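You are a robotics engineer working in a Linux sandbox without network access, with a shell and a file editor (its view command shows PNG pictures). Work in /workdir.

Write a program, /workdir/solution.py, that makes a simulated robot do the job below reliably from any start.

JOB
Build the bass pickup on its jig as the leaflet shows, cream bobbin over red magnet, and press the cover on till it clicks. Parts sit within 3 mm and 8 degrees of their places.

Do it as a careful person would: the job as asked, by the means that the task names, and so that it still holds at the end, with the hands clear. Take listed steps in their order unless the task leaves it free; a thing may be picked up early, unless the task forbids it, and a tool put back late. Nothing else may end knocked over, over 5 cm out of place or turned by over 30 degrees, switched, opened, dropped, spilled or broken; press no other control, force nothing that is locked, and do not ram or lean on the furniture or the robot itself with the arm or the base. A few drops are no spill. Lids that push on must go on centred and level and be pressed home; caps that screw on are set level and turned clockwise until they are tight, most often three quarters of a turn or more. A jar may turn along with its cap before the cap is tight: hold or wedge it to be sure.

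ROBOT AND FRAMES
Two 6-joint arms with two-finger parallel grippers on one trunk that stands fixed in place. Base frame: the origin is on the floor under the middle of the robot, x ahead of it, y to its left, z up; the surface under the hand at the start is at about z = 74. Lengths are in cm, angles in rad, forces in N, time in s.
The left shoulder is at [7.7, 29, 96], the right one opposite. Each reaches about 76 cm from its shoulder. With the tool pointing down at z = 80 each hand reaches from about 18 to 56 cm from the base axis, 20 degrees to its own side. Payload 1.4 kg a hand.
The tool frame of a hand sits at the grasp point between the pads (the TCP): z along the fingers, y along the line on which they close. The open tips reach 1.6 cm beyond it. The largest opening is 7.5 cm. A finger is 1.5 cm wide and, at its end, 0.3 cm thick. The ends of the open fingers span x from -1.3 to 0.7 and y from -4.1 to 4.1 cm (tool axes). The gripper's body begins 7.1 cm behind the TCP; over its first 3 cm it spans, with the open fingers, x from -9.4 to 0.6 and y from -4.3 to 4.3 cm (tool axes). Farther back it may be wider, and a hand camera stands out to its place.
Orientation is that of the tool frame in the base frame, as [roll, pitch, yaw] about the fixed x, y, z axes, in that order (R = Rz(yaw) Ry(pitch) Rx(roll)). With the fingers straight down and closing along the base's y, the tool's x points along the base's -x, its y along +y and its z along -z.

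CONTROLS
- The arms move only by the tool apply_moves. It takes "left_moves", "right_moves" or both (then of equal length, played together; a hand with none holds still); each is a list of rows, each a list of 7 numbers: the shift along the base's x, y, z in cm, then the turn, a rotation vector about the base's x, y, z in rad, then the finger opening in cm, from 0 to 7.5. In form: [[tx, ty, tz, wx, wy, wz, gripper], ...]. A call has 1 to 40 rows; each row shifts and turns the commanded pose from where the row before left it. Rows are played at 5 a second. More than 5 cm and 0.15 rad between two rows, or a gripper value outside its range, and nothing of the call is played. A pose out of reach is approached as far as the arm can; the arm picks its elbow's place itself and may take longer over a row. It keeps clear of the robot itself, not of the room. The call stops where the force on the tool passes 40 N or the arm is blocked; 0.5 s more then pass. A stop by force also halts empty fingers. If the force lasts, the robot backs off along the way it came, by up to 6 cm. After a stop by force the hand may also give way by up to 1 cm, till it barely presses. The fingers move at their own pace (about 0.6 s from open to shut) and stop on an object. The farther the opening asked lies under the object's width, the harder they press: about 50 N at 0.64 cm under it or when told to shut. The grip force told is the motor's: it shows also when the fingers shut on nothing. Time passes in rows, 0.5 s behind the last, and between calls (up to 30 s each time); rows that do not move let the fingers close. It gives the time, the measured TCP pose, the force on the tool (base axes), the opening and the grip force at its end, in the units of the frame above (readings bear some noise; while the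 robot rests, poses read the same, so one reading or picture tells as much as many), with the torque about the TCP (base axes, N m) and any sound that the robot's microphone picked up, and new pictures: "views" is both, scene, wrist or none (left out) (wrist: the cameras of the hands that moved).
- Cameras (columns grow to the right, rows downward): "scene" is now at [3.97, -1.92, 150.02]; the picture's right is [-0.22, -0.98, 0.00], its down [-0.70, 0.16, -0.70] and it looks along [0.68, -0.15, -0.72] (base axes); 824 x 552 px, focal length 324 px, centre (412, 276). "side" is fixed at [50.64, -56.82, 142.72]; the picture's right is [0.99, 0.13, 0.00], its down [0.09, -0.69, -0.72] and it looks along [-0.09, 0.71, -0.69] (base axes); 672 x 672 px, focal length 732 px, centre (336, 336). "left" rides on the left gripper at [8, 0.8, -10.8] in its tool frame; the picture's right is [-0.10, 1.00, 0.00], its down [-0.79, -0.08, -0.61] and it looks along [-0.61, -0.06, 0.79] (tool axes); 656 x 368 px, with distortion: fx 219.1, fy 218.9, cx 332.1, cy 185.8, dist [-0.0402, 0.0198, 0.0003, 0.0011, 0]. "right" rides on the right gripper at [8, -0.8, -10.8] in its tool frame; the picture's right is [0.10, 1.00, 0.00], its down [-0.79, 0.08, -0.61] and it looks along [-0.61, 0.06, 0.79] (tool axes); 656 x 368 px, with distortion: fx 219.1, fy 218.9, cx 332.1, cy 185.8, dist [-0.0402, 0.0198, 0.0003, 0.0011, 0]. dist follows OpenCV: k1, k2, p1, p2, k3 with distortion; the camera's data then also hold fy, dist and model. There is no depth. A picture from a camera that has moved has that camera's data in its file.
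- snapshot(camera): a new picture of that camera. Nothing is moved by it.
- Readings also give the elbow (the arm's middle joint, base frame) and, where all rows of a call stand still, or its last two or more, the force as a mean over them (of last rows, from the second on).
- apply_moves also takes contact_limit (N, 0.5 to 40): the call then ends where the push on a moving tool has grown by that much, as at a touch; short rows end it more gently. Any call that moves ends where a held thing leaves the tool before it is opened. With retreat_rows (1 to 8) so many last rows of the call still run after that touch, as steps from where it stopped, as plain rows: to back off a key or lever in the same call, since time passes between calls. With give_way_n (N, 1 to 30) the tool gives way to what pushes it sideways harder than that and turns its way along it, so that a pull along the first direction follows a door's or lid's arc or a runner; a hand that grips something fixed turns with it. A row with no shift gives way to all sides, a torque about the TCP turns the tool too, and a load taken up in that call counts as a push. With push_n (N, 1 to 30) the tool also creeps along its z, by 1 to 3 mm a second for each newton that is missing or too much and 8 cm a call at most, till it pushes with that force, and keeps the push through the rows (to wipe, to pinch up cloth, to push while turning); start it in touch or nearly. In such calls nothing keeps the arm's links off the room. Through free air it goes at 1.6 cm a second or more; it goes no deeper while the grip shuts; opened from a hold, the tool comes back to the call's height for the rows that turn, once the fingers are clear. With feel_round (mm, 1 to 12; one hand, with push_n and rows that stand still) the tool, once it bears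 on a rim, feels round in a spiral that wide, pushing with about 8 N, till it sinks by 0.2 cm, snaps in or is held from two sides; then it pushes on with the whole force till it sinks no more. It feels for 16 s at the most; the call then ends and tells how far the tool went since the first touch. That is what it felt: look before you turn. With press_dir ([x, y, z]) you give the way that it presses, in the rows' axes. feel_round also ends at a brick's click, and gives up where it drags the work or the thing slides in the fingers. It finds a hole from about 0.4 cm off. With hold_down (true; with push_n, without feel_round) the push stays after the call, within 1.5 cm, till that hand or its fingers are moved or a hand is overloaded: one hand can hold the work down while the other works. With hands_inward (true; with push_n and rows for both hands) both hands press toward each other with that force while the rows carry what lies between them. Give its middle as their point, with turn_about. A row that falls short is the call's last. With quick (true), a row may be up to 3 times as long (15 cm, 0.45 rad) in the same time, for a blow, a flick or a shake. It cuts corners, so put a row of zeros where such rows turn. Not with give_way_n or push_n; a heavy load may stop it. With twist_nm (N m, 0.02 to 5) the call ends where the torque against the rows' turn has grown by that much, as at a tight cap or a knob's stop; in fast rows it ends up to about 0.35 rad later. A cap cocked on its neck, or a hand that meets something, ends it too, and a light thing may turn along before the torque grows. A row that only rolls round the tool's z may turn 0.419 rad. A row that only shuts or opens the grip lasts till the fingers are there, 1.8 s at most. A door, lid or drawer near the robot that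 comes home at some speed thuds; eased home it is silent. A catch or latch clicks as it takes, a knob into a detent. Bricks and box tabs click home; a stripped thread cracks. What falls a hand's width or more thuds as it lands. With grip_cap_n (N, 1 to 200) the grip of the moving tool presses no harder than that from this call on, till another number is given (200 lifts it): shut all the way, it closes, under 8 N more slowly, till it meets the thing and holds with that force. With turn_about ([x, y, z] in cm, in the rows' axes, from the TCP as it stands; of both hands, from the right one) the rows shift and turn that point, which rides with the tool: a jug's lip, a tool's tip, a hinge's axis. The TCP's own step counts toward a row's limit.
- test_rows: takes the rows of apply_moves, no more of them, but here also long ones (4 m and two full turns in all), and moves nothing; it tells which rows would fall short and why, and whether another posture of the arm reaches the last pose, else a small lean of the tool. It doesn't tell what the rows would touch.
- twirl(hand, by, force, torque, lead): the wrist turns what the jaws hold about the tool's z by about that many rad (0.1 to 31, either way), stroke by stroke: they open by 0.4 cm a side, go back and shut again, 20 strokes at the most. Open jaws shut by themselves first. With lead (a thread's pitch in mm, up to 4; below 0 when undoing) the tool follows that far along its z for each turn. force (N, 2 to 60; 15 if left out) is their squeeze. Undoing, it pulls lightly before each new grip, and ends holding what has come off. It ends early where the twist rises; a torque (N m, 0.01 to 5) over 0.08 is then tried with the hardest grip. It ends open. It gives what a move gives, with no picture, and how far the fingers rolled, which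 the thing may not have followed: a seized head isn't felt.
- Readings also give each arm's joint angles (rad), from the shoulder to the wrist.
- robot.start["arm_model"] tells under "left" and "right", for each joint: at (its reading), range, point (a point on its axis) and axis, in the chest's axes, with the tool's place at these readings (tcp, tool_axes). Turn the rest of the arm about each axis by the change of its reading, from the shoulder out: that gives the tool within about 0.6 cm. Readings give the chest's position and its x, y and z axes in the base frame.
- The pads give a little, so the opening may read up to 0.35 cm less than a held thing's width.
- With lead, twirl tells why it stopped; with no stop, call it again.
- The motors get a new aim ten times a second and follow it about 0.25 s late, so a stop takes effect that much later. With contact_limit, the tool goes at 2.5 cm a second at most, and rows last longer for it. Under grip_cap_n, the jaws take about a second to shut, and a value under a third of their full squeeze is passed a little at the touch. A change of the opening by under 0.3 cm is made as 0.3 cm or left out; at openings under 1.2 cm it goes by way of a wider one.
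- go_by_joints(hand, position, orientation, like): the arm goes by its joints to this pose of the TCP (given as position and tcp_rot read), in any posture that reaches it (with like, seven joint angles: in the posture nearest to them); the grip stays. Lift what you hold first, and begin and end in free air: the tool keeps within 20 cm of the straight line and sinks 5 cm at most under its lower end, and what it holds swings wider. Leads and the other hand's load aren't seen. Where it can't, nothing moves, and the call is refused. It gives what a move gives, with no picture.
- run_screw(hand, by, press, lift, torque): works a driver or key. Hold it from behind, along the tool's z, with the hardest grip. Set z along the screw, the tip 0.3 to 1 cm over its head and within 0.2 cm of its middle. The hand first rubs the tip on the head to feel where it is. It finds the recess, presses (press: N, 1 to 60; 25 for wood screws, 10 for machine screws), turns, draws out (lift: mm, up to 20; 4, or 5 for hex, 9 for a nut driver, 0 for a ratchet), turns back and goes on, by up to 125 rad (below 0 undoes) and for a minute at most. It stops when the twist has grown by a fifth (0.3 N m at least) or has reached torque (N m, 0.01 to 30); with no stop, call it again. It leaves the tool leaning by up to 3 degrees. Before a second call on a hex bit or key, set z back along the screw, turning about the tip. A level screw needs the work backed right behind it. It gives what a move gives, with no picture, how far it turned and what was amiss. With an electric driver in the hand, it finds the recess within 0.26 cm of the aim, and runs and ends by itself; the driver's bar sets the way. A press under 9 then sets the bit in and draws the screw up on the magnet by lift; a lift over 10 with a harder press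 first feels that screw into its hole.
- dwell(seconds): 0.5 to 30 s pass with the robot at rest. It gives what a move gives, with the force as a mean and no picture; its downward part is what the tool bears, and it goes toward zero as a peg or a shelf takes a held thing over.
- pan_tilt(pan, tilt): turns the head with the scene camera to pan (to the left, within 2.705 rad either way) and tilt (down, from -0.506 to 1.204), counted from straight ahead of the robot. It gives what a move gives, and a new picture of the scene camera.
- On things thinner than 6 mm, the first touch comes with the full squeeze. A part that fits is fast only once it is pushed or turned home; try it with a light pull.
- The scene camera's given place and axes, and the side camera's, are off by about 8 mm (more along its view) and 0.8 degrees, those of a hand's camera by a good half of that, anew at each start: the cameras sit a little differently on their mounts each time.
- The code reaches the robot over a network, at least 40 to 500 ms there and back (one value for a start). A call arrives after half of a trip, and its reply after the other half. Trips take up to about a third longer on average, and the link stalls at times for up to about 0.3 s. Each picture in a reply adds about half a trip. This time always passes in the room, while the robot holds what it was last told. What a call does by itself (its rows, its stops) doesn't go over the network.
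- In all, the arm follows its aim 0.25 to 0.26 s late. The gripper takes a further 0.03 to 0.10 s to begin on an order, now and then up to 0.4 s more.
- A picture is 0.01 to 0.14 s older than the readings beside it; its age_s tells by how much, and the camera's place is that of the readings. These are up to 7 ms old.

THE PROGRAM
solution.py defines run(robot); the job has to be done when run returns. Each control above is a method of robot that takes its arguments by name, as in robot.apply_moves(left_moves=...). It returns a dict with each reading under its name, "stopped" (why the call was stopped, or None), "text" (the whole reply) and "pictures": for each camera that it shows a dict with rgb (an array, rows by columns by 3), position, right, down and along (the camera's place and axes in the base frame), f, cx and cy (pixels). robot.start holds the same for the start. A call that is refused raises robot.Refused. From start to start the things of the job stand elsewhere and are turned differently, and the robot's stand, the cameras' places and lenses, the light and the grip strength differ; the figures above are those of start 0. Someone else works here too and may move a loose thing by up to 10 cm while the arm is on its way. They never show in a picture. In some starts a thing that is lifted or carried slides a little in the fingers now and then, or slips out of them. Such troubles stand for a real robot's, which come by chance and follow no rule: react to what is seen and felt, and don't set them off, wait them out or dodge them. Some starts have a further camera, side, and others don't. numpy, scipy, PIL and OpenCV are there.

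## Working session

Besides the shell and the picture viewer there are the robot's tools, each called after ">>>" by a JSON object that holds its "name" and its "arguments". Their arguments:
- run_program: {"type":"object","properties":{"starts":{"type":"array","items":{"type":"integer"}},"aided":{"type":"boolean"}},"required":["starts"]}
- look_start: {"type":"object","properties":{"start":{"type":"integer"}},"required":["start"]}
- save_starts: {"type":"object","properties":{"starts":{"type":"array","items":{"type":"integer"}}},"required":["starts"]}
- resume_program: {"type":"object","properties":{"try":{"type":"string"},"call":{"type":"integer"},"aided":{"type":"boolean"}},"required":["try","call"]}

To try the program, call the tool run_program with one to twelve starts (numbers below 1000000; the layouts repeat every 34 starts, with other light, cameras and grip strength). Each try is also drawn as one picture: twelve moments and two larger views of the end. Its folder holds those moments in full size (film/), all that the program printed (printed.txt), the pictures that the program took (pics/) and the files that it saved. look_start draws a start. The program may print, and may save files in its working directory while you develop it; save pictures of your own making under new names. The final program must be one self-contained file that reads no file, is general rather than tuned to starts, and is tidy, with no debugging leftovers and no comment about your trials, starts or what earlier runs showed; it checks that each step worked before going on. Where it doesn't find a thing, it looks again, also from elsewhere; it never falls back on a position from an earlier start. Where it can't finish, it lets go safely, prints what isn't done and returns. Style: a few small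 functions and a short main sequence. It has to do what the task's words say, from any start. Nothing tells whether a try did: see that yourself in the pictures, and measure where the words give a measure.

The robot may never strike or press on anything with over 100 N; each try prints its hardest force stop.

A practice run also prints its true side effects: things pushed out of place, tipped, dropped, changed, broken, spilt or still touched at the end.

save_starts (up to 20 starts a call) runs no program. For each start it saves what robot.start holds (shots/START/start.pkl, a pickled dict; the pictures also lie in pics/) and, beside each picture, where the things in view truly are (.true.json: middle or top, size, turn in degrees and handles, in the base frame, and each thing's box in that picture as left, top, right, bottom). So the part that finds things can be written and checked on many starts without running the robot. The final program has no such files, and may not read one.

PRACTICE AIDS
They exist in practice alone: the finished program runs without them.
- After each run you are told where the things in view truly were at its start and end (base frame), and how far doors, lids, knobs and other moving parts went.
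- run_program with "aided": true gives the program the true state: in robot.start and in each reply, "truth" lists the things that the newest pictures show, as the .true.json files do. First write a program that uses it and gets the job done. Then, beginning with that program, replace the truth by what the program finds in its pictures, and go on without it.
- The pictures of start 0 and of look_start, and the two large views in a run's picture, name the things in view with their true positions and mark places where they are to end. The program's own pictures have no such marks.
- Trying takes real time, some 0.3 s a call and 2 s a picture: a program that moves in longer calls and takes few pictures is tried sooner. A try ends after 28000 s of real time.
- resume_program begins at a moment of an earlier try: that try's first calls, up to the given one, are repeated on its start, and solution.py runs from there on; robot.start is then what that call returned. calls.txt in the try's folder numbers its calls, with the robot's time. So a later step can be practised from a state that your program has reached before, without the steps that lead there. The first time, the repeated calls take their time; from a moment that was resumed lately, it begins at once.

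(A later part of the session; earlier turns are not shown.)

```bash
cd /workdir; cat src/b_vision.py
```

```text
# ------------------------------------------------------------------ vision

# Colour against the bench's wood: brightness, red over green, green over blue.
COLOURS = dict(jig=(0.5, -0.24, -0.13), tray=(0.0, -0.6, -0.7), rest=(0.2, -0.3, -0.02), plate=(-0.05, -0.12, 0.41),
               red=(-0.35, 0.72, -0.33), blue=(-0.2, -0.6, -0.92), cream=(0.68, -0.35, -0.38),
               black=(-0.55, -0.24, -0.4), cover=(-0.8, -0.28, -0.41), amplifier=(-0.55, 0.36, -0.36))
HUES = dict(red=((0, 1, -0.8), 0.5), blue=((0, -0.5, -1), 0.85))  # the plane that parts a magnet's colour from the rest
TINT = np.array([[1 / 3, 1, 0], [1 / 3, -1, 1], [1 / 3, 0, -1]])
CELL = 0.2
Fit = namedtuple("Fit", "match seen pose cov")  # match: the share of the seen samples that lie on picture edges


class Thing:
    """Something on the bench. While a hand holds it, its pose is in that hand's frame."""

    def __init__(self, name, kind):
        self.name, self.kind, self.size = name, kind, np.array(SIZES[kind], float)
        self.edges, self.hull = np.vstack(EDGES[kind]), block(*self.size[:2], -self.size[2] / 2, self.size[2] / 2)
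        self.boxes = BOXES.get(kind, [self.hull])
        self.pose, self.holder, self.match = np.eye(4), None, 0.0
        self.base, self.offset, self.fixed, self.taken, self.before = None, None, False, False, None

    def seats(self):
        """Its place in the pickup, either way round."""
        return [self.base.pose @ self.offset @ spin(2, turn) for turn in (0, 180)]

    def misfit(self):
        """The step from its seat to where it is, and how far each of its corners is from its place."""
        T = self.holder.pose @ self.pose if self.holder else self.pose
        seat = max(self.seats(), key=lambda S: S[:3, 0] @ T[:3, 0])
        if self.kind == "pole":
            seat = level(*seat[:3, 3], heading(T))
        return gap(seat, T), apply(inv(seat) @ T, self.hull) - self.hull


class View:
    """One picture with its lens, and the camera's pose as the robot reads it."""

    def __init__(self, shot):
        self.focal = np.array([shot["f"], shot.get("fy", shot["f"])])
        self.centre = np.array([shot["cx"], shot["cy"]])
        self.lens = np.array(shot.get("dist", [0] * 5), float)
        axes = np.array([shot["right"], shot["down"], shot["along"]]).T
        self.pose = pose(shot["position"], Rotation.from_matrix(axes).as_matrix())
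        self.image = cv2.GaussianBlur(np.asarray(shot["rgb"], np.float32), (0, 0), 0.6)
        self.oriented = None  # whether it has shown where the hand is; None till that is tried
        every = np.log(self.image[::3, ::3].reshape(-1, 3) + 8) @ TINT
        wood = (abs(every[:, 1] - 0.43) < 0.17) & (abs(every[:, 2] - 0.58) < 0.27) & (every[:, 0] > 4.2)
        self.wood = np.median(every[wood], 0) if wood.sum() > 200 else (4.85, 0.42, 0.58)

    def project(self, points):
        x, y = (points[:, :2] / np.maximum(points[:, 2:], 0.5)).T
        k1, k2, p1, p2 = self.lens[:4]
        r = np.minimum(x * x + y * y, 5)
        k = 1 + k1 * r + k2 * r * r
        bent = np.c_[x * k + 2 * p1 * x * y + p2 * (r + 2 * x * x), y * k + 2 * p2 * x * y + p1 * (r + 2 * y * y)]
        return bent * self.focal + self.centre

    def inside(self, pixels):
        return ((pixels > 3) & (pixels < np.array(self.image.shape[1::-1]) - 4)).all(-1)

    def sample(self, pixels):
        return cv2.remap(self.image, pixels.astype(np.float32), None, cv2.INTER_CUBIC, borderMode=cv2.BORDER_REPLICATE)

    def tints(self, pixels):
        """Colours at these pixels, relative to the wood in the picture."""
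        return np.log(np.maximum(self.sample(pixels), 0) + 8) @ TINT - self.wood


def hidden(points, hull):
    """Which of these points, in the camera's frame, lie behind the convex hull."""
    planes = ConvexHull(hull).equations
    rate = points @ planes[:, :3].T
    depth = -planes[:, 3] / np.where(abs(rate) < 1e-9, 1e-9, rate)
    enter, leave = np.where(rate < 0, depth, -9).max(1), np.where(rate >= 0, depth, 9).min(1)
    return (enter < leave) & (enter < 0.99) & (leave > 0)


def likeness(tints, name):
    colour = np.array(COLOURS[name])
    leeway = np.r_[0.25 if colour[0] > 0.4 else 0.45, np.full(2, 0.06 + 0.22 * norm(colour[1:]))]
    return np.exp(-0.5 * (((tints - colour) / leeway) ** 2).sum(-1))


def level_grid(middle, reach):
    ticks = np.arange(-reach, reach, CELL)
    return np.stack(np.meshgrid(ticks, ticks, [0], indexing="ij"), -1)[:, :, 0] + middle


def grid_tints(view, frame, grid, hulls):
    """The colours at the points of a grid, and which of them the view shows."""
    points = apply(frame, grid.reshape(-1, 3))
    pixels = view.project(points)
    seen = view.inside(pixels) & (points[:, 2] > 2)
    for hull in hulls:
        seen[seen] = ~hidden(points[seen], hull)
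    return view.tints(pixels.reshape(len(grid), -1, 2)), seen.reshape(len(grid), -1)


def colour_map(view, camera, name, middle, reach, hulls=()):
    """A level grid about middle, and how much each of its cells has the named colour."""
    grid = level_grid(middle, reach)
    tints, seen = grid_tints(view, inv(camera), grid, hulls)
    return grid, np.where(seen, np.minimum(2 * likeness(tints, name), 1), 0.3).astype(np.float32)


def differences(grid, old, new):
    """How well a small patch, in which two lists of like sights differ, fits each point of the grid."""
    total = count = 0
    for pair in zip(old, new):
        (was, shown), (now, seen) = (grid_tints(view, frame, grid, hulls) for view, frame, hulls in pair)
        leeway = 0.2 * cv2.morphologyEx(was, cv2.MORPH_GRADIENT, np.ones((3, 3)))
        total += np.minimum(norm(np.maximum(abs(now - was) - leeway, 0), axis=-1), 0.3) * (shown & seen)
        count += shown & seen
    narrow, wide = (cv2.GaussianBlur(total / (count + 0.7), (0, 0), radius / CELL) for radius in (0.4, 1.5))
    return narrow - wide


def find(view, camera, thing, middle, reach, hulls=()):
    """The best level pose of a thing by colour and outline, near middle, and its score."""
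    rise = 0 if thing.kind in ("magnet", "cover") else thing.size[2] / 2
    grid, alike = colour_map(view, camera, thing.name, middle + rise * UP, reach + 6, hulls)
    away = norm(grid[..., :2] - middle[:2], axis=-1)
    handicap = np.where(away > reach, 9, 0.1 * away / reach)
    half = int(thing.size[0] / 2 / CELL) + 12
    u, v = np.mgrid[-half:half + 1, -half:half + 1] * CELL
    best = (-9, None)
    for yaw in np.arange(0, 180, 3):
        c, s = np.cos(np.radians(yaw)), np.sin(np.radians(yaw))
        beyond = np.maximum(abs(c * u + s * v) - thing.size[0] / 2, abs(c * v - s * u) - thing.size[1] / 2)
        core = np.clip(0.5 - beyond / CELL, 0, 1)
        ring = np.clip(0.5 - (beyond - 0.9) / CELL, 0, 1) - core
        score = cv2.filter2D(alike, -1, core / core.sum() - ring / ring.sum()) - handicap
        at = np.unravel_index(score.argmax(), score.shape)
        if score[at] > best[0]:
            best = (score[at], level(*grid[at][:2], middle[2], yaw))
    return best[1], best[0]


def trace(view, edges, T):
    """Camera points, pixels and picture normals of edge samples, and which face the camera."""
    points, along = apply(T, edges[:, :3]), edges[:, 3:6] @ T[:3, :3].T
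    points = points + edges[:, 12:] * unit(np.cross(along, points))
    pixels = view.project(points)
    run = view.project(points + 0.01 * along) - pixels
    sight = unit(points) @ T[:3, :3]
    facing = np.minimum((edges[:, 6:9] * sight).sum(1), (edges[:, 9:12] * sight).sum(1)) < -0.12
    facing = np.where(edges[:, 12] != 0, norm(np.cross(edges[:, 3:6], sight), axis=1) > 0.4, facing)
    return points, pixels, unit(np.c_[run[:, 1], -run[:, 0]]), facing & (points[:, 2] > 2) & view.inside(pixels)


def silhouette(edges, T):
    """Those of a bar's edges that bound it as seen from the camera."""
    sight = unit(apply(T, edges[:, :3])) @ T[:3, :3]
    bounding = ((edges[:, 6:9] * sight).sum(1) < 0) != ((edges[:, 9:12] * sight).sum(1) < 0)
    return np.c_[edges[:, :6], -sight, -sight, edges[:, 12]][bounding]


def edge_peaks(view, pixels, normals, radius, hue):
    """The four strongest picture edges along each normal, as offsets in pixels and weights; with a hue, those that bound it."""
    steps = np.arange(-radius - 1.5, radius + 1.6, 0.5)
    path = pixels[:, None] + steps[None, :, None] * normals[:, None]
    side = 0.8 * np.c_[-normals[:, 1], normals[:, 0]][:, None]
    one, two = view.sample(path + side), view.sample(path - side)
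    slope = norm((one + two)[:, 2:] - (one + two)[:, :-2], axis=2) / 2
    strength = np.maximum(slope - 0.5 * norm(one - two, axis=2)[:, 1:-1], 0)[:, 1:-1]
    a, b, c = slope[:, :-2], slope[:, 1:-1], slope[:, 2:]
    weight = ((b > a) & (b >= c)) * strength ** 1.5 / (strength ** 1.5 + 40)
    if hue:
        own = [np.clip((view.tints(path[:, 2:-2] + s * normals[:, None]) @ hue[0] - hue[1]) / 0.2 + 0.5, 0, 1) for s in (2, -2)]
        weight = np.sqrt(weight) * abs(own[0] - own[1])
    offset = steps[2:-2] + 0.25 * np.clip((a - c) / np.minimum(a - 2 * b + c, -1e-6), -1, 1)
    top = np.argsort(-weight, 1)[:, :4]
    return np.take_along_axis(offset, top, 1), np.take_along_axis(weight, top, 1)


def align(slopes, offsets, weights, prior, home, starts, widths):
    """From many starts, the step that lays most samples on picture edges."""
    steps = starts
    for width in widths:
        near = weights * np.exp(-0.5 * ((offsets - (steps @ slopes.T)[..., None]) / width) ** 2)
        share = near / (near.sum(2, keepdims=True) + 0.25) / (width + 0.15) ** 2
        info = (slopes.T * share.sum(2)[:, None]) @ slopes + prior
        steps = np.linalg.solve(info, ((share * offsets).sum(2) @ slopes + prior @ home)[..., None])[..., 0]
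    match = (weights * np.exp(-0.5 * ((offsets - (steps @ slopes.T)[..., None]) / 0.7) ** 2)).max(2)
    best = (match.sum(1) - 0.25 * (((steps - home) @ prior) * (steps - home)).sum(1)).argmax()
    return steps[best], inv(info[best]), match[best]


def linearise(view, edges, place, T):
    """Pixels and normals of the seen edge samples, and how the pixels move with the pose."""
    _, pixels, normals, seen = trace(view, edges, place(T))
    moves = np.stack([trace(view, edges, place(nudge(T, d)))[1] - pixels for d in 1e-5 * np.eye(6)], -1) / 1e-5
    return pixels[seen], normals[seen], moves[seen]


def fit(shots, start, cov, hue=None):
    """Move a pose within its covariance till the edges fit the pictures.

    A shot is a view, the edges that it may show, and the function that takes the pose to the edges' pose
    before the camera.
    """
    x, spread = np.zeros(6), cov + 1e-9 * np.eye(6)
    prior = inv(spread)
    for scale, tries, widths in ((1, 80, (3, 3, 2, 2, 1.4, 1, 0.8)), (0.35, 30, (1.5, 1.2, 1, 0.8, 0.7)),
                                 (0, 1, (0.9, 0.7, 0.6, 0.5)), (0, 1, (0.6, 0.5, 0.5))):
        starts = scale * RNG.standard_normal((tries, 6)) @ np.linalg.cholesky(spread).T
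        starts[0] = 0
        clues = []
        for shot in shots:
            pixels, normals, moves = linearise(*shot, nudge(start, x))
            if len(pixels) >= 8:
                slopes = np.einsum("ni,nid->nd", normals, moves)
                radius = np.clip(2.5 * (starts @ slopes.T).std(), 3, 16)
                clues.append((slopes, *edge_peaks(shot[0], pixels, normals, radius, hue)))
        if not clues:
            return Fit(0.0, 0, start, cov)
        step, result, match = align(*map(np.vstack, zip(*clues)), prior, -x, starts, widths)
        x = x + step
    return Fit(match.mean(), len(match), nudge(start, x), result)


def visible(thing, T, hulls):
    """The edges of a thing, at pose T before the camera, that the hulls do not hide."""
    edges = silhouette(thing.edges, T) if thing.name in HUES else thing.edges
    return edges[~np.any([hidden(apply(T, edges[:, :3]), hull) for hull in hulls], 0)]


def measure(thing, sights, *options):
    """Find the thing's pose. An option is a pose, its covariance, and by how much its match must beat the others'."""
    fits = [fit([(view, visible(thing, frame @ T, hulls), frame.__matmul__) for view, frame, hulls in sights],
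                T, cov, hue=HUES.get(thing.name)) for T, cov, _ in options]
    most = max(found.seen for found in fits) + 1
    best = fits[np.argmax([found.match * (found.seen / most) ** (0.2 if thing.kind == "pole" else 0.5) - option[2] for found, option in zip(fits, options)])]
    thing.match, shows = best.match, best.match > (0.22 if thing.kind == "pole" else 0.33)  # a pole mirrors what is around it
    if shows:
        thing.pose = best.pose
    return shows
```

```bash
cd /workdir; cat src/d_job.py
```

```text
# ------------------------------------------------------------------- bench

AHEAD = np.array([46, 3, TABLE])
SURVEY = [(0, -12, 9, 90, 30), (-4, -8, 15, 30, 15), (-8, -4, 12, -30, 15)]  # the right hand's place from the jig, yaw and lean


def distance(points, T, corners):
    """How far the nearest point stays outside the box with these corners at pose T."""
    local = apply(inv(T), points)
    return np.maximum(corners.min(0) - local, local - corners.max(0)).max(1).min()


def upright(part, T):
    """The roll that brings the z of a part at pose T nearest to up, and its size in the rolled axes."""
    rolls = [spin(0, angle) for angle in (0, 90, 180, 270)] + [spin(1, 90), spin(1, -90)]
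    roll = max(rolls, key=lambda turn: (T @ turn)[2, 2])
    return roll, abs(roll[:3, :3].T @ part.size)


class Bench:
    """What is known of the things on the bench."""

    def __init__(self, robot):
        self.robot = robot
        self.hands = Hand(robot, "left"), Hand(robot, "right")
        self.jig, self.tray, self.rest = (Thing(name, name) for name in ("jig", "tray", "rest"))
        self.parts, self.amplifier, self.surveyed = [], [], None
        plate = self.add("plate", "plate", self.jig, 0, 0, 1.125)
        self.add("red", "magnet", plate, 0, 1.1, 0.425)
        self.add("blue", "magnet", plate, 0, -1.1, 0.425)
        cream = self.add("cream", "bobbin", plate, 0, 1.1, 1.325)
        black = self.add("black", "bobbin", plate, 0, -1.1, 1.325)
        self.poles = [self.add("pole", "pole", bobbin, x, 0, 0.3, -65) for bobbin in (black, cream) for x in POLE_X[::-1]]
        self.add("cover", "cover", plate, 0, 0, 1.175)
        self.things = [self.jig, self.tray, self.rest] + self.parts
        self.jig.fixed = True

    def add(self, name, kind, base, x, y, z, yaw=0):
        part = Thing(name, kind)
        part.base, part.offset = base, level(x, y, z, yaw)
        self.parts.append(part)
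        return part

    def room(self, points, *without):
        """How far these points stay from the table and all that stands on it."""
        boxes = [(t.pose, box) for t in self.things if not t.holder and t not in without for box in t.boxes]
        return min(points[:, 2].min() - TABLE, *(distance(points, *box) for box in boxes + self.amplifier))

    def effort(self, hand, tool, part=None, room=0.8):
        """How awkward the pose is for the hand; infinite unless it keeps that room from all but the part."""
        return hand.effort(tool) if self.room(apply(tool, hand.bulk()), part) > room else np.inf

    def travel(self, hand, target, **options):
        """Go to the target by the lowest way that is clear."""
        start, (goal, miss) = hand.command - hand.sag, hand.joints(target)
        if miss > 1.5:
            raise Mishap("the place is out of reach")
        loads = [apply(t.pose, frame_points(*t.size)) for t in self.parts if t.holder is hand]
        points = np.vstack([hand.bulk(), finger_points(hand.opening), *loads])
        ways, low = [], min(hand.pose[2, 3], target[2, 3])
        for height in low + np.array([0, 1.5, 3, 5, 8, 12, 17, 22]):
            tops = [hand.joints(raised(hand.at(q), max(height - hand.at(q)[2, 3], 0)), q)[0] for q in (start, goal)]
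            clear = min(self.room(apply(hand.at(q), points)) for q in np.linspace(*tops, 30))
            ways.append((clear, hand.route([start, *tops] + [goal] * 4)))
            if clear > min(1.2 + 0.06 * norm(gap(hand.pose, target)[:3]), 3):
                break
        hand.play(max(ways, key=lambda way: way[0])[1] + hand.sag, **options)

    def park(self, *hands):
        """Out of the head camera's way, and high over everything."""
        for hand in hands:
            rest = pose((24, 34 * hand.sign, 102)) @ attitude(0, 0)
            if norm(hand.pose[:3, 3] - rest[:3, 3]) > 4:
                self.travel(hand, rest)
                hand.restate()

    def call(self, hand):
        """Make way for this hand."""
        self.park(*(other for other in self.hands if other is not hand))

    def overview(self, pan=0.0, tilt=1.0):
        self.park(*self.hands)
        return View(self.robot.pan_tilt(pan=pan, tilt=tilt)["pictures"]["scene"])

    def find_fixtures(self, view):
        """The jig with its red side, the tray with its poles, the magnets' rest and the amplifier."""
        hulls = []
        for thing in self.jig, self.tray, self.rest:
            thing.pose, thing.match = find(view, view.pose, thing, AHEAD + thing.size[2] / 2 * UP, 28, hulls)
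            hulls.append(apply(inv(view.pose) @ thing.pose, 1.15 * thing.hull))
        labels = apply(inv(view.pose) @ self.jig.pose, [(x, y, 1) for y in (3.7, -3.7) for x in np.linspace(-1.5, 1.5, 9)])
        redness = view.tints(view.project(labels).reshape(2, -1, 2))[..., 1].mean(1)
        self.jig.pose = self.jig.pose @ spin(2, 180 * (redness[1] > redness[0]))
        sockets = apply(self.tray.pose, list(product((5.4, 1.8, -1.8, -5.4), (1.9, -1.9), [0.925])))
        for pole, socket in zip(self.poles, sorted(sockets, key=lambda p: 2 * p[0] + p[1])):
            pole.pose = level(*socket, heading(self.jig.pose @ pole.offset))
        grid, alike = colour_map(view, view.pose, "amplifier", AHEAD + 5 * UP, 45)
        red = cv2.morphologyEx(np.uint8((alike > 0.6) & (grid[..., 0] < 66)), cv2.MORPH_OPEN, np.ones((4, 4)))
        _, blobs, stats, _ = cv2.connectedComponentsWithStats(red)
        if len(stats) > 1 and stats[1:, 4].max() * CELL ** 2 > 20:
            chassis = grid[blobs == 1 + stats[1:, 4].argmax()]
            end = chassis[abs(chassis[:, 1]).argmin(), 1]
            self.amplifier = [(pose((chassis[:, 0].max(), end + np.copysign(16, end), TABLE)), box) for box in BOXES["amplifier"]]

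    def find_parts(self, view):
        hulls = [apply(inv(view.pose) @ t.pose, 1.1 * t.hull) for t in self.things if t.fixed and t.kind not in ("jig", "plate")]
        for part in self.parts:
            if not part.fixed and part.kind != "pole":
                rise = dict(plate=1.2, magnet=0.3).get(part.kind, 0) + part.size[2] / 2
                part.pose, part.match = find(view, view.pose, part, AHEAD + rise * UP, 28, hulls)

    def hulls(self, hand, without):
        """The hulls of the hand and of all things but one, in the hand camera's frame."""
        return hand.hulls() + [apply(hand.sees(t) @ t.pose, t.hull) for t in self.things if t is not without and t.holder in (None, hand)]

    def landmarks(self, hand):
        """The hand's newest picture as a shot of the things that stand fast."""
        edges = [carried(t.pose, visible(t, hand.sees(t) @ t.pose, self.hulls(hand, t)))
                 for t in self.things if t.fixed and t.kind != "magnet"]
        return hand.view, np.vstack(edges), lambda T: inv(T @ hand.eye)

    def orient(self, hand):
        """Correct the hand's pose by the landmarks. False if the picture doesn't show them."""
        shot, usual = self.landmarks(hand), hand.bias_cov
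        for slack, enough in ((1, 25), (5, 60)):
            hand.loosen(slack)
            found = fit([shot], hand.pose, hand.cov)
            hand.view.oriented = found.match > 0.45 and found.seen >= enough
            if hand.view.oriented:
                hand.learn(found.pose, found.cov)
                return True
        hand.bias_cov = usual
        hand.loosen(1)
        return False

    def orient_roughly(self, hand):
        """The same for a hand that may be some centimetres from where it is read."""
        shot, cov = self.landmarks(hand), doubt(0.6, 0.6, 0.8, 3, 3, 3)
        fits = [fit([shot], pose((x, y, 0)) @ hand.pose, cov) for x, y in product(np.linspace(-4.5, 4.5, 7), repeat=2)]
        best = max(fits, key=lambda found: found.match * found.seen)
        if best.match > 0.6:
            hand.learn(best.pose, 9 * best.cov)
        return best.match > 0.6

    def sight(self, hand, thing):
        """The hand's view, the way from the thing's frame of reference to the camera's, and what may hide the thing."""
        if hand.view is None:
            hand.hold(look=True)
        if hand.view.oriented is None:
            self.orient(hand)
        return hand.view, hand.sees(thing), self.hulls(hand, thing)

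    def look(self, hand, thing, cov):
        """Measure the thing in the hand's picture, about where it is taken to be."""
        sights, wide = [self.sight(hand, thing)], cov + doubt(0.4, 0.4, 0.3, 1, 1, 1)
        return (measure(thing, sights, (thing.pose, cov if hand.view.oriented else wide, 0))
                or thing.kind != "pole" and measure(thing, sights, (thing.pose, 3 * wide, 0)))

    def search(self, hand, thing, reach):
        """The thing's level pose by its colour in the hand's newest picture, or None."""
        camera = hand.pose @ hand.eye
        guess, score = find(hand.view, camera, thing, thing.pose[:3, 3], reach, hand.hulls())
        return guess @ spin(2, 180 * (guess[:3, 0] @ thing.pose[:3, 0] < 0)) if score > 0.25 else None

    def viewpoint(self, hand, thing, aside=0):
        """The cost and the pose of the hand's best view of the thing from above, or from farther toward the other hand."""
        away = thing.pose[:3, 3] - hand.points[1]
        above = level(*thing.pose[:3, 3], np.degrees(np.arctan2(away[1], away[0])))
        views = {back: above @ pose((-back, -aside * hand.sign, 8 + back / 2)) @ attitude(0, 12 + 2 * back)
                 for back in range(11, -1, -1)}
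        return min(((self.effort(hand, T, room=2) + 0.5 * back, T) for back, T in views.items()), key=first)

    def look_from(self, hand, tool, thing):
        self.travel(hand, tool, grip=7.5)
        return self.sight(hand, thing)

    def near_sights(self, hand, part):
        """Call the hand; one that has just let go of the part has a close sight of it."""
        self.call(hand)
        return [self.sight(hand, part)] if norm(hand.pose[:3, 3] - part.pose[:3, 3]) < 6 and part.kind != "cover" else []

    def spot(self, part):
        """Measure a part that may have been moved, and may lie at any height or on its edge. False if it isn't there."""
        hand = min(self.hands, key=lambda h: self.viewpoint(h, part)[0] + 2 * (h.pose[2, 3] > 98))
        sights = self.near_sights(hand, part) + [self.look_from(hand, self.viewpoint(hand, part)[1], part)]
        guess, camera, seat = self.search(hand, part, 11), (hand.pose @ hand.eye)[:3, 3], part.seats()[0]
        if guess is None:
            return False
        part.pose = guess
        if part.kind == "magnet" and len(sights) == 1:
            sights.append(self.look_from(hand, self.viewpoint(hand, part, 10)[1], part))
            self.look(hand, self.rest, doubt(0.4, 0.4, 0, 0, 0, 3))
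        heights = [floor + part.size[2] / 2 for floor in (TABLE, TABLE + 1, TABLE + 2)] + [seat[2, 3] + 0.2]
        lies = [pose((guess[:3, 3] - camera) * (height + 0.3 * edge - guess[2, 3]) / (guess[2, 3] - camera[2])) @ guess @ spin(0, 90 * edge)
                for height in heights for edge in range(1 + (part.kind == "magnet"))]
        options = [(T, doubt(0.4, 0.4, 0.3, 7, 7, 4), 0) for T in lies] + [(lies[0], doubt(0.4, 0.4, 0.06, 0.2, 0.2, 4), -0.1)]
        if norm(lies[-1][:2, 3] - seat[:2, 3]) < 1.5:
            options.append((seat, doubt(0.1, 0.1, 0.03, 0.1, 0.1, 0.7), -0.1))
        if not measure(part, sights, *options):
            return False
        roll = upright(part, part.pose)[0]
        if 0.5 < tilt(part.pose @ roll) < 4:
            measure(part, sights, (level(*part.pose[:3, 3], heading(part.pose)) @ inv(roll), doubt(0.2, 0.2, 0.2, 0.2, 0.2, 2), 0))
        return True

    def survey(self, pole):
        """Sights of the jig and all round it."""
        hand = self.hands[1]
        sights = self.near_sights(hand, pole) if pole.taken else self.call(hand) or []
        self.surveyed = [self.look_from(hand, pose(self.jig.pose[:3, 3] + place) @ attitude(yaw, lean), pole)
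                         for *place, yaw, lean in SURVEY]
        return self.surveyed + sights

    def surface(self):
        """A grid of the places about the jig at which a pole may come to lie."""
        grid = level_grid(np.r_[0.7 * self.jig.pose[:2, 3] + 0.3 * self.tray.pose[:2, 3], TABLE + 0.5], 22)
        for thing in self.things:
            if thing.fixed and thing.kind != "pole":
                over = (abs(apply(inv(thing.pose), grid)[..., :2]) < thing.size[:2] / 2).all(-1)
                grid[over, 2] = thing.pose[2, 3] + thing.size[2] / 2 + 0.5
        return grid

    def spot_pole(self, pole, sights):
        """Measure a pole: in a free hole or socket, or wherever else the bench has changed since it stood in the tray."""
        (socket, old), grid, seat, cover = pole.before, self.surface(), pole.seats()[0], self.parts[-1]
        rim = block(*cover.size[:2] + 4, -1, 1)
        change = differences(grid, [(view, frame, hulls + [0.8 * apply(frame @ cover.pose, rim)]) for view, frame, hulls in old], sights)

        def away(T):
            return norm(grid[..., :2] - T[:2, 3], axis=-1)

        def odds(T):
            changed = change.flat[away(T).argmin()]
            return 2 * (0.12 - changed if T is socket else changed)

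        nests = [p.seats()[0] for p in self.poles if not p.fixed] + [p.before[0] for p in self.poles if p.before]
        options = [(T, doubt(0.06, 0.06, 0.1, 1, 1, 0), -odds(T)) for T in nests + [raised(seat, 0.4), raised(seat, 0.8)] if odds(T) > 0.06]
        if options and measure(pole, sights, *options) and pole.match > 0.42:
            return True
        change[away(socket) < 1.2] *= 0.5
        stand = spin(2, heading(seat))
        lies = [(raised(stand, 0.4), doubt(0.3, 0.3, 0.03, 0.1, 0.1, 0), 0), (stand, doubt(0.3, 0.3, 0.2, 12, 12, 0), 0.08)]
        lies += [(spin(2, yaw) @ spin(1, 90), doubt(0.25, 0.25, 0.08, 3, 3, 8), 0) for yaw in range(0, 180, 20)]
        for _ in range(3):
            place = pose(grid.reshape(-1, 3)[change.argmax()])
            options += [(place @ T, cov, handicap - odds(place)) for T, cov, handicap in lies]
            change[away(place) < 0.8] = 0
        return measure(pole, sights, *options)

    def locate_pole(self, pole):
        """Note how the bench looks while the pole is in the tray; after that, find it. Any free hole may become its own."""
        if pole.before is None:
            pole.before = pole.pose, self.surveyed or self.survey(pole)
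        elif not self.spot_pole(pole, self.survey(pole)):
            raise Mishap("it is nowhere to be seen")
        for other in self.poles:
            if not other.fixed and norm(other.seats()[0][:3, 3] - pole.pose[:3, 3]) < 0.4:
                pole.base, pole.offset, other.base, other.offset = other.base, other.offset, pole.base, pole.offset

    def locate(self, part):
        """Look for the part where it was last seen, then all over the bench, and on the jig."""
        if part.kind == "pole":
            return self.locate_pole(part)
        if self.spot(part):
            return
        for pan in (0, 0.35, -0.35):
            self.find_parts(self.overview(pan))
            if self.spot(part):
                return
        part.pose = part.seats()[0]
        if not self.spot(part):
            raise Mishap("it is nowhere to be seen")

    def calibrate(self, hand):
        """Find how the camera sits on the hand from the fingers, and the hand's errors from the jig."""
        self.call(hand)
        found = False
        for k, (yaw, lean) in enumerate([(-10, 15), (40, 10), (-70, 25)]):
            self.travel(hand, pose(self.jig.pose[:3, 3] + (-7, 7 * hand.sign, 12)) @ attitude(yaw * hand.sign, lean), look=True)
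            if k == 0:
                hand.eye = fit([(hand.view, finger_edges(hand.opening), inv)], hand.eye, doubt(0.4, 0.4, 0.55, 0.4, 0.4, 0.4)).pose
            found = (found or self.orient_roughly(hand)) and (self.orient(hand) or found)
        return found

    def measure_tray(self, hand):
        before = self.tray.pose
        self.tray.fixed = self.look(hand, self.tray, doubt(0.5, 0.5, 0, 0, 0, 3))
        for pole in self.poles:
            pole.pose = self.tray.pose @ inv(before) @ pole.pose
        return self.tray.fixed
```

```bash
cd /workdir; cat src/e_work.py; cat dev/hook.py dev/cfg.py dev/drop.py mk.sh sm.sh trc.sh
```

```text
# ---------------------------------------------------------------- planning

GRIP_DEPTH = dict(plate=0.55, magnet=0.42, bobbin=0.42, pole=0.55, cover=0.4)
# Heights over the seat: where a part hovers clear of all, where its landing aims, and below which it is in.
LANDING = dict(plate=(1.25, 0.65, 0.7), magnet=(1.55, 0.1, 0.22), bobbin=(1.15, 0.5, 0.58), pole=(1.6, 0.8, 0.7), cover=(2.6, 1.3, 1.4))
# A part that lands beside its place slides away from the shoulder under the push, so it lands this much short.
SHORT = dict(plate=0.04, magnet=0.0, bobbin=0.06, pole=0.16, cover=0.12)


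def is_toppled(part, T):
    return part.kind == "pole" and tilt(T) > 45


def span(part, grasp):
    """The opening at which the fingers go over the part."""
    width = np.ptp(apply(inv(grasp), part.hull)[:, 1])
    return 6.0 if part.kind == "cover" else min(width, part.size[1] + 1) + 1


def grasps(part, T, askew):
    """Poses of the tool in the frame of a part at pose T, each with its cost, the best first."""
    roll, size = upright(part, T)
    height = size[2] / 2 - GRIP_DEPTH[part.kind]
    if part.kind == "cover":  # too far off to be spanned from the side: the fingertips go into two opposite holes
        return [(abs(lean - 39) / 10, pose((0, 0, height)) @ attitude(turn + diagonal, lean) @ pose(-CORNER))
                for lean, diagonal, turn in product((38, 43, 33, 48, 28), (-20.6, 20.6), (90, -90))]
    holds = [(0, 0, 0)]  # along the part, skew and cant
    if is_toppled(part, T):  # only a hold near its end lets it be stood up
        height, holds = -0.27, [(-0.4, 0, 0)] + [(0, skew, 0) for skew in range(-42, 43, 14)]
    elif part.kind != "pole":
        slants = [(0, 0)] + askew * [(0, 12), (0, -12), (0, 24), (0, -24), *product((20, -20), (12, -12))]
        holds = [(along, *slant) for along in [0, 0.6, -0.6, 1.2, -1.2, 1.8, -1.8] + [2.6, -2.6] * askew for slant in slants]
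    elif askew:
        holds = [(0, skew, 0) for skew in range(-75, 91, 15)]
    options = [(abs(lean - 32) / 12 + abs(along) + abs(skew) / (25 if part.kind == "pole" else 6) + abs(cant) / 4,
                roll @ spin(2, turn) @ pose((along, 0, height)) @ spin(0, cant) @ attitude(skew, lean) @ pose(-CORNER))
               for turn, lean, (along, skew, cant) in product((0, 180), [*range(-10, 50, 5), 42.5], holds)]
    return sorted(options, key=first)


def set_down_effort(bench, hand, part, tool, room=0.8):
    """How awkward it is to set the part down with the tool there; infinite if the fingertips would reach the table first."""
    return bench.effort(hand, tool, part, room) if apply(tool, TIPS)[:, 2].min() > TABLE + 0.12 * (part.kind == "pole") else np.inf


def choose(bench, part, T, goals, askew=False):
    """The cost, the hand and the grasp of the best way to carry the part from pose T to one of the goals."""
    best, touched = (np.inf, None, None), [part] + [part.base] * (part.kind != "pole")
    for (cost, grasp), hand in product(grasps(part, T, askew), bench.hands):
        tool, cost = T @ grasp, cost + 0.3 * (hand.side == "left")
        if cost > best[0]:
            continue
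        fingers = np.maximum(apply(tool, finger_points(span(part, grasp))), (-99, -99, TABLE + 0.2))
        cost += 0.5 * bench.effort(hand, tool, part) if bench.room(fingers, *touched) > 0.1 else np.inf
        if cost < best[0]:
            cost += min((extra + set_down_effort(bench, hand, part, goal @ grasp) for extra, goal in goals), default=np.inf)
            best = min(best, (cost, hand, grasp), key=first)
    return best


def spare_places(bench, part):
    """Two free places on the table where the right hand can take the part."""
    margin, tool = frame_points(part.size[0] + 2, part.size[1] + 4, 0.1), attitude(0, 45) @ pose(-CORNER)
    steps = sorted(product(range(11, 26, 2), range(-10, 10, 2)), key=lambda step: np.hypot(step[0] - 15, step[1] - 1))
    spots = (bench.jig.pose @ level(y, x, part.size[2] / 2 - 1, heading(part.offset)) for x, y in steps)
    free = (T for T in spots if bench.room(apply(raised(T, 0.3), margin), part) > 0.25
            and min(bench.effort(bench.hands[1], T @ spin(2, turn) @ tool, part, 1.2) for turn in (0, 180)) < 1)
    return list(islice(free, 2))


def spare_poses(part, places):
    """Ways to set the part down there, each with its cost.

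    A magnet on its edge goes down aslant, to fall flat. A toppled pole is stood up, or else laid ready for that.
    """
    T, lies = part.holder.pose @ part.pose if part.holder else part.pose, [(0, np.eye(4))]
    if part.kind == "magnet" and (part.holder.opening < 0.85 if part.holder else tilt(T) > 45):
        lies = [(0, pose((0, 0, 0.4)) @ spin(0, roll)) for roll in (48, -48, 132, -132)]
    elif is_toppled(part, T):
        lies = [(0, level(0, 0, 0.07, yaw) @ spin(1, pitch) @ spin(0, flip))
                for yaw, pitch, flip in product((85, 100), (10, -10), (0, 180))]
        lies += [(6, level(0, 0, -0.42, yaw) @ spin(1, 90)) for yaw in (-30, 60)]
    return [(cost, place @ spin(2, turn) @ lie) for place, turn, (cost, lie) in product(places, (0, 180), lies)]


def plan(bench, part):
    """A hand, a grasp, and whether they bring the part to its seat or only to a spare place.

    A magnet always goes by way of a spare place, where a hand sees it and the jig together.
    """
    seats, cost = [(0, T) for T in part.seats()], np.inf
    if tilt(part.pose) < 45 and (part.taken or part.kind != "magnet"):
        cost, hand, grasp = choose(bench, part, part.pose, seats)
    places = spare_places(bench, part) if cost > 2.5 else []
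    if places:
        there, *way = choose(bench, part, part.pose, spare_poses(part, places), part.kind in ("magnet", "pole"))
        if 1.5 + 0.3 * there + min(choose(bench, part, places[0], seats)[0], 30) < cost:
            return *way, False
    if cost == np.inf:
        raise Mishap("no grasp reaches it")
    return hand, grasp, True


# ---------------------------------------------------------------- handling

FRESH = doubt(0.08, 0.05, 0.08, 1.0, 0.6, 1.0)  # how a part may sit in the fingers: just taken, or held
SNUG = doubt(0.02, 0.02, 0.02, 0.3, 0.3, 0.3)


def is_seated(part, strict):
    """Strictly, a magnet must lie well between its ribs; the cover is seated here before it is pressed."""
    step, corners = part.misfit()
    if strict and part.kind == "magnet" and abs(corners[:, 1]).max() > 0.135:
        return False
    return norm(step[:2]) < 0.26 and abs(corners[:, 2].max()) < (0.5 if part.kind == "cover" else 0.2) and norm(step[3:]) < 0.09


def check_grip(bench, hand, part, cov=SNUG):
    """Measure how the part sits between the fingers."""
    if hand.opening < part.size[1:].min() * 0.5:
        raise Mishap("it is not in the hand")
    usual, before, sights = part.match, part.pose, [bench.sight(hand, part)]
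    plain, down = part.kind != "pole", np.r_[hand.pose[2, :3], 0, 0, 0]
    slid = doubt(0.03 + 0.3 * plain, 0.04, 0.03 + 0.3 * plain, 0.7, 4, 0.7) + 0.2 ** 2 * np.outer(down, down)
    measure(part, sights, (before, cov, 0), (before, slid, 0.12))
    if plain and part.match < 0.7 * usual:
        steps = RNG.multivariate_normal(np.zeros(6), np.diag([0.6, 0, 0.6, 0, 0.2, 0]) ** 2, 14)
        measure(part, sights, (part.pose, cov, 0), *[(nudge(before, step), slid, 0.15) for step in steps])


def squared(part, T):
    """Shutting fingers bring a part at pose T midway between them, and turn it till it lies flat on their pads."""
    axis = max(np.r_[T[:3, :3].T, -T[:3, :3].T], key=lambda v: v[1])
    turn = unit(np.cross(axis, (0, 1, 0))) * np.arccos(min(axis[1], 1)) * (part.kind != "cover")
    T = pose(CORNER, turn) @ pose(-CORNER) @ T
    return pose((0, -T[1, 3], 0)) @ T


def pick(bench, part):
    """Take the part. True if the grasp is one that reaches its seat."""
    hand, grasp, direct = plan(bench, part)
    bench.call(hand)
    bench.travel(hand, raised(part.pose @ grasp, 3.5), grip=span(part, grasp), look=True)
    if not bench.look(hand, part, doubt(0.2, 0.2, 0.08, 0.4, 0.4, 1.5)):
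        raise Mishap("it is not where it was seen")
    hand.ease(raised(part.pose @ grasp, GRIP_DEPTH[part.kind] + 0.8 + 0.2 * is_toppled(part, part.pose)), 0.4)
    if not bench.look(hand, part, doubt(0.12, 0.12, 0.06, 0.3, 0.3, 1)):
        raise Mishap("it is not where it was seen")
    hand.ease(part.pose @ grasp, 0.11, lift=0.8)
    part.pose, part.holder, part.taken = squared(part, inv(hand.pose) @ part.pose), hand, True
    hand.hold(4, grip=0)
    hand.rise(2.2, look=True)
    check_grip(bench, hand, part, FRESH)
    return direct


def release(hand, part):
    """Take the strain off the arm, open the fingers a little and draw them up."""
    part.pose, part.holder = hand.pose @ part.pose, None
    hand.relax()
    hand.hold(2, grip=hand.opening + (0.65 if part.kind == "pole" else 0.9))
    hand.rise(2.5)


def put_aside(bench, hand, part):
    """Set the part down on the table, level if the hand can."""
    tools = [(cost + abs(pitch) / 2, raised(T, abs(np.radians(pitch)) * part.size[0] / 2) @ spin(1, pitch) @ inv(part.pose))
             for cost, T in spare_poses(part, spare_places(bench, part)) for pitch in (0, 8, -8, 20, -20, 35, -35)]
    ways = [(cost - tilt(tool) / 30 + set_down_effort(bench, hand, part, tool, 0.4), tool) for cost, tool in tools]
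    cost, tool = min(ways, key=first, default=(np.inf, None))
    if cost == np.inf:
        raise Mishap("there is no place to set it down")
    bench.travel(hand, raised(tool, 3), look=True)
    bench.orient(hand)
    hand.settle(raised(tool, 1.5))
    hand.ease(raised(tool, 0.8), 0.3)
    hand.sink(hand.pose[2, 3] - tool[2, 3] - 0.1, 1.5)
    release(hand, part)


def hover(bench, hand, part, aim, aside):
    """Settle over the part's seat till the picture shows it that far aside. False if it never does."""
    for tolerance in (0.06, 0.07, 0.09, 0.12, 0.2):
        hand.settle(aim(LANDING[part.kind][0], aside), look=True)
        check_grip(bench, hand, part)
        if hand.view.oriented and norm(part.misfit()[0][:2] - aside) < tolerance:
            return True
    return False


def insert(bench, hand, part):
    """Land the part on its place again and again, till it slips in. False if it never does."""
    side = np.argmin([bench.effort(hand, T @ inv(part.pose), part, 0.4) for T in part.seats()])

    def aim(height, aside=(0, 0)):
        return pose((*aside, height)) @ part.seats()[side] @ inv(part.pose)

    def well_held():
        too_deep = part.kind == "magnet" and apply(inv(part.pose), CORNER)[2] < -0.25
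        return bench.effort(hand, aim(0), part, 0.4) < 7 and not too_deep

    if not well_held():
        return False
    high, low, home = LANDING[part.kind]
    bench.travel(hand, aim(high + 1.5), look=True)
    check_grip(bench, hand, part)
    hand.settle(aim(high + 0.6))
    lead = -SHORT[part.kind] * unit(hand.pose[:2, 3] - hand.points[1, :2])
    for attempt in range(8):
        if not well_held():
            break
        if not hover(bench, hand, part, aim, lead + RNG.normal(0, min(0.03 * attempt, 0.1), 2)):
            continue
        hand.sink(max(part.misfit()[0][2] - low, 0.2), 2, look=True)
        if not bench.orient(hand):
            continue
        step, corners = part.misfit()
        if corners[:, 2].max() < home and norm(step[:2]) < 0.5 and (part.kind != "magnet" or abs(corners[:, 1]).max() < 0.1):
            return True
        if part.kind == "magnet":
            lead = np.clip(lead - 0.5 * step[:2], -0.2, 0.2)
    hand.rise(2)
    return False


def press(bench, part, force, along=0.0):
    """Push on the part's top with the shut fingertips, harder and harder up to that force. True at a click."""
    top = part.pose @ pose((along, 0, part.size[2] / 2 + 0.1))
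    hands = sorted(bench.hands, key=lambda hand: hand.pose[2, 3])
    tools = ((hand, top @ attitude(yaw, lean) @ pose(-CORNER)) for hand, lean, yaw in product(hands, range(20, 50, 4), (90, -90)))
    hand, tool = next((way for way in tools if bench.effort(*way, part) < 0.7), (None, None))
    if hand is None:
        raise Mishap("it can't be reached to be pressed")
    bench.call(hand)
    bench.travel(hand, raised(tool, 2.5), grip=0, look=True)
    bench.orient(hand)
    hand.ease(raised(tool, 0.8), 0.15)
    hand.clicked = False
    hand.sink(0.8, 2)
    for _ in range(2, force, 2):
        hand.play([hand.command + hand.strain(2)] * 2)
        if hand.clicked:
            break
    hand.relax()
    hand.rise(2.5)
    return hand.clicked


def fasten(part):
    """From now on the part is a landmark."""
    seat = part.seats()[0]
    yaw = heading(seat) + (heading(part.pose) - heading(seat) + 90) % 180 - 90
    part.pose, part.fixed = level(*part.pose[:2, 3], seat[2, 3], yaw), True


def get_clear(bench, part):
    """After a mishap: note if the part has left the hand, and lift the hands."""
    hand = part.holder
    if hand and hand.opening < 0.3:
        part.pose, part.holder = level(*hand.pose[:2, 3], TABLE + part.size[2] / 2, 0), None
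    for hand in bench.hands:
        if hand.pose[2, 3] < TABLE + 8:
            hand.rise(3)


def install(bench, part):
    """Bring the part to its seat, in as many tries as it takes."""
    trouble = pressed = direct = False
    for attempt in range(16):
        try:
            if trouble:
                get_clear(bench, part)
            trouble = False
            if not part.holder:
                bench.locate(part)
                if is_seated(part, attempt < 5):
                    return fasten(part)
                pressed = not pressed and part.kind != "magnet" and tilt(part.pose) < 15 and norm(part.misfit()[0][:2]) < 0.26
                if pressed:
                    press(bench, part, 6)
                    continue
                direct = pick(bench, part)
            if direct and insert(bench, part.holder, part):
                release(part.holder, part)
            else:
                put_aside(bench, part.holder, part)
        except Mishap as mishap:
            print(f"{part.name}: {mishap}; trying again")
            trouble = True
    raise Mishap(f"the {part.name} does not go into its place")


def prepare(bench):
    """Find the things with the head, from another angle if need be, and calibrate both hands on the jig."""
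    left, right = bench.hands
    for pan in (0, 0.3, -0.3):
        with suppress(Mishap):
            view = bench.overview(pan)
            bench.find_fixtures(view)
            bench.find_parts(view)
            if min(bench.jig.match, bench.tray.match) > 0.25 and bench.calibrate(right) and bench.measure_tray(right):
                if bench.calibrate(left):
                    return
    raise Mishap("the jig and the tray can't be made out")


def snap_home(bench, cover):
    """Press the cover on till it clicks: in the middle, else toward its ends."""
    for along in (0, 2, -2, 0):
        try:
            if press(bench, cover, 28, along):
                return
        except Mishap as mishap:
            print(f"cover: {mishap}; trying again")
            get_clear(bench, cover)
        if any(hand.clicked for hand in bench.hands):
            return
    raise Mishap("the cover is on, but no click was heard")


def withdraw(bench):
    """Set down whatever is still held, and take the hands away."""
    for part in bench.parts:
        with suppress(Mishap):
            if part.holder:
                get_clear(bench, part)
            if part.holder:
                put_aside(bench, part.holder, part)
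    for hand in bench.hands:
        with suppress(Mishap):
            bench.park(hand)


def run(robot):
    bench = Bench(robot)
    try:
        prepare(bench)
        for part in bench.parts:
            install(bench, part)
        snap_home(bench, bench.parts[-1])
        print("The pickup is built and its cover has clicked.")
    except Mishap as mishap:
        print(f"Not done: {mishap}. Not in place:", ", ".join(part.name for part in bench.parts if not part.fixed) or "nothing")
    withdraw(bench)


# ---- development hooks
import pickle, time, sys, copy, builtins
np.set_printoptions(precision=2, suppress=True, linewidth=200)
TRACE = open("trace.txt", "w", buffering=1)
DEG = np.array([1, 1, 1, 57.3, 57.3, 57.3])
CALLS = [0, 0.0]
NPIC = dict(left=0, right=0, scene=0)
def say(*a): builtins.print(f"[{CALLS[0]} {CALLS[1]:.0f}s]", *a, file=TRACE)
def print(*a): say("PRINT", *a); builtins.print(*a)
class Spy:
    def __init__(s, r): s.r = r; s.start = r.start; s.Refused = r.Refused; s.truth = {}
    def __getattr__(s, n):
        def f(**k):
            o = getattr(s.r, n)(**k); CALLS[0] += 1; CALLS[1] = o.get("time", CALLS[1])
            odd = [l for l in o["text"].split("\n") if "reach" in l or not l.startswith(("time:", "left", "right", "chest", "head pan", "stops so far"))]
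            if o["stopped"] or odd: say("  !", n, o["stopped"], " | ".join(odd)[:400])
            for c in o.get("pictures") or {}: NPIC[c] = NPIC.get(c, 0) + 1
            if "truth" in o and o.get("pictures"): pickle.dump((CALLS[0], o["truth"]), open("truth.pkl", "ab"))
            return o
        return f
def off(part):
    T = part.holder.pose @ part.pose if part.holder else part.pose
    return gap(max(part.seats(), key=lambda S: S[:3, 0] @ T[:3, 0]), T) * DEG
def snap(b, hand):
    return dict(eye=hand.eye, opening=hand.opening, bias=hand.bias, bias_cov=hand.bias_cov, q=hand.q, sag=hand.sag,
                things=[(t.name, t.kind, t.pose, t.holder and t.holder.side, t.fixed) for t in b.things])
_fit, LAST = fit, []
def fit(*a, **k): r = _fit(*a, **k); LAST.append(r); return r
_orient, NOTE = Bench.orient, [""]
def orient(b, hand):
    before, h0 = snap(b, hand), hand.pose; LAST.clear()
    r = _orient(b, hand)
    NOTE[0] = f"[{' '.join(f'{f.match:.2f}/{f.seen}' for f in LAST)} dh {norm(gap(h0, hand.pose)[:3]):.2f}]"
    pickle.dump(dict(call=CALLS[0], side=hand.side, pic=NPIC[hand.side], thing=0, before=before, after=snap(b, hand)), open("fits.pkl", "ab"))
    if CALLS[0] < 16 and not b.parts[0].fixed: say("  cal", hand.side, NOTE[0], hand.bias[:6] * 1e3, hand.bias[6:])
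    return r
_sight, CUR = Bench.sight, [None, None]
def sight(b, hand, thing): CUR[:] = b, hand; return _sight(b, hand, thing)
_measure = measure
def measure(thing, sights, *options):
    b, hand = CUR
    before, p0 = snap(b, hand), thing.pose; LAST.clear()
    r = _measure(thing, sights, *options)
    pickle.dump(dict(call=CALLS[0], side=hand.side, pic=NPIC[hand.side], thing=b.things.index(thing), before=before, after=snap(b, hand), n=len(sights)), open("fits.pkl", "ab"))
    if (thing.fixed or thing.kind == "rest") and r: return r
    if thing.holder and thing.match > 0.45 and norm(gap(p0, thing.pose)[:3]) < 0.04 and norm(gap(p0, thing.pose)[3:]) < 0.02: return r
    near = thing.base is not None and thing.base.fixed and norm(off(thing)[:2]) < 1 and not thing.holder
    d = gap(p0, thing.pose) * DEG
    M = [f.match for f in LAST]
    say(f"  {hand.side[0]} {thing.name}{'*' if thing.holder else ''} {thing.match:.2f}#{M.index(thing.match)}{f'({M[0]:.2f})' if M.index(thing.match) else ''} {NOTE[0]} d {norm(d[:3]):.2f}/{norm(d[3:]):.1f}",
        f"OFF{off(thing).round(2)}" if near else "" if thing.holder else f"at{thing.pose[:3, 3]} {heading(thing.pose):.0f} {tilt(thing.pose):.0f}")
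    NOTE[0] = ""
    return r
_sink, _settle = Hand.sink, Hand.settle
HELD, RES = [None], []
def settle(H, target, *a, **k):
    _settle(H, target, *a, **k); g = gap(target, H.pose); RES.append(f"{norm(g[:2]):.2f}/{g[2]:.2f}")
    pickle.dump(dict(call=CALLS[0], side=H.side, g=g, q=H.q, sag=H.sag, way=H.way, cmd=H.command), open("settle.pkl", "ab"))
def sink(H, depth, force, **k):
    b = CUR[0]; part = next((t for t in b.parts if t.holder is H), None)
    o = part and off(part)
    _sink(H, depth, force, **k)
    if k.get("look"): LANDED[:] = [(part, o)]
LANDED = []
def orient2(b, hand):
    r = orient(b, hand)
    if LANDED:
        part, o = LANDED.pop()
        say(f"  LAND {NOTE[0]} {' '.join(RES[-4:])} from {o[:3].round(2)} to {off(part).round(2)} F{hand.reply[hand.side + '_wrist_force'][2]}"); NOTE[0] = ""; RES.clear()
    return r
Hand.sink, Hand.settle = sink, settle
_release = release
def release(hand, part):
    p0 = hand.pose; R = []; pl = hand.play
    def play(*a, **k): pl(*a, **k); R.append(gap(p0, hand.pose)[:3])
    hand.play = play
    try: _release(hand, part)
    finally: del hand.play
    say("  release", *R, "sag", (hand.sag * 1e3).round())
Bench.sight, Bench.orient = sight, orient2
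def traced(name, show=lambda r, *a: r):
    f = globals()[name]
    def g(*a, **k):
        try: r = f(*a, **k)
        except Mishap as e: say(name, "MISHAP", e); raise
        say(name, next((x.name for x in a if isinstance(x, Thing)), ""), show(r, *a))
        return r
    globals()[name] = g
def showplan(r, b, part, *a):
    H, g, direct = r
    if H is None: return None
    T = part.pose @ g
    return f"{H.side} {direct} tilt {180 - tilt(T):.0f} yaw {np.degrees(np.arctan2(-T[0, 1], T[1, 1])):.0f} at {apply(g, CORNER)} q {np.degrees(H.joints(T)[0]).round()}"
traced("plan", showplan)
traced("pick", lambda r, b, part: f"open {part.holder.opening} corner {apply(inv(part.pose), CORNER)}")
traced("put_aside"); traced("install", lambda *a: True)
traced("press", lambda r, b, *a: (r, [h.reply[h.side + "_wrist_force"] for h in b.hands][0]))
_survey = Bench.survey
def survey(b, pole):
    r = _survey(b, pole); pickle.dump(dict(call=CALLS[0], pole=b.poles.index(pole), n=len(r)), open("survey.pkl", "ab")); return r
Bench.survey = survey
_run = run
def run(robot):
    t0 = time.process_time()
    try: _run(Spy(robot))
    except Exception:
        import traceback; say(traceback.format_exc()); raise
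    finally: say("END cpu", round(time.process_time() - t0), "pics", NPIC)
SEED, DROP = 0, dict(pole=0.5)
# ---- injected slip-outs
ARM, DR = [None, None], [None]
_pick, _hold = pick, Hand.hold
def hold(H, rows=1, **k):
    _hold(H, rows, **k)
    part = next((t for t in CUR[0].parts if t.holder is H), None) if CUR[0] else None
    if k.get("grip") == 0 and part is not None:
        if DR[0] is None: DR[0] = np.random.default_rng(int(abs(H.zero[0]) * 1e4) + SEED)
        ARM[:] = None, None
        if DR[0].random() < DROP.get(part.kind, 0) * (0.1 if getattr(part, "dropped", 0) else 1):
            ARM[:] = int(DR[0].uniform(3, 26) if DR[0].random() < 0.8 else DR[0].uniform(26, 70)), H
    elif k.get("grip"): ARM[:] = None, None
Hand.hold = hold
def apply_moves(s, **k):
    f = Spy.__getattr__(s, "apply_moves"); n, H = ARM
    key = H and H.side + "_moves"
    if n is None or key not in k or k[key][0][6] != 0: return f(**k)
    rows = k[key]
    if n >= len(rows): ARM[0] -= len(rows); return f(**k)
    ARM[:] = None, None
    part = next(t for t in CUR[0].parts if t.holder is H); part.dropped = 1
    wide = min(H.opening + 0.7, 7.5)
    rows = (rows[:n] + [r[:6] + [wide] for r in rows[n:n + 2]] + [[0] * 6 + [wide]] * 3 + [[0] * 6 + [0]] * 4)[-40:]
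    T = H.chain(H.command)[0]
    for r in rows: T = nudge(T, np.array(r[:6], float))
    o = f(**{key: rows})
    if not o["stopped"]:
        M = pose(o[H.side + "_position"], Rotation.from_euler("xyz", o[H.side + "_tcp_rot"]).as_matrix())
        f(**{key: [[*map(float, gap(T, M)), 0]]})
    say("DROPPED", part.name, n, o[H.side + "_opening"])
    return dict(o, stopped="injected: the held thing left the tool")
Spy.apply_moves = apply_moves
#!/bin/sh
cd /workdir; cat src/*.py dev/hook.py "$@" > solution.py; python3 -m py_compile solution.py
#!/bin/bash
# summary of a run: per start the events that matter
for d in runs/$1_start*; do echo "== $d $(grep END $d/trace.txt | cut -c1-40)"
awk '/LAND/{n++} /\] pick [a-z]* open/{p++} /\] install [a-z]* (True|False)/{printf "%s%s(%d,%d) ", substr($4,1,3), ($5=="True"?"":"-FAIL"), p, n; n=0; p=0} /\] press /{printf "press%s%s ", $5,$6} END{print ""}' $d/trace.txt
grep -E "PRINT|heard|Error|DROPPED" $d/trace.txt | cut -c1-130 | head -${2:-8}; done
trc () 
{ 
    grep -v '^  File\|^    \|cal ' runs/$1/trace.txt | awk -F'[][ ]' -v a=$2 -v b=$3 '$2>=a && $2<=b' | cut -c1-${4:-135}
}
```

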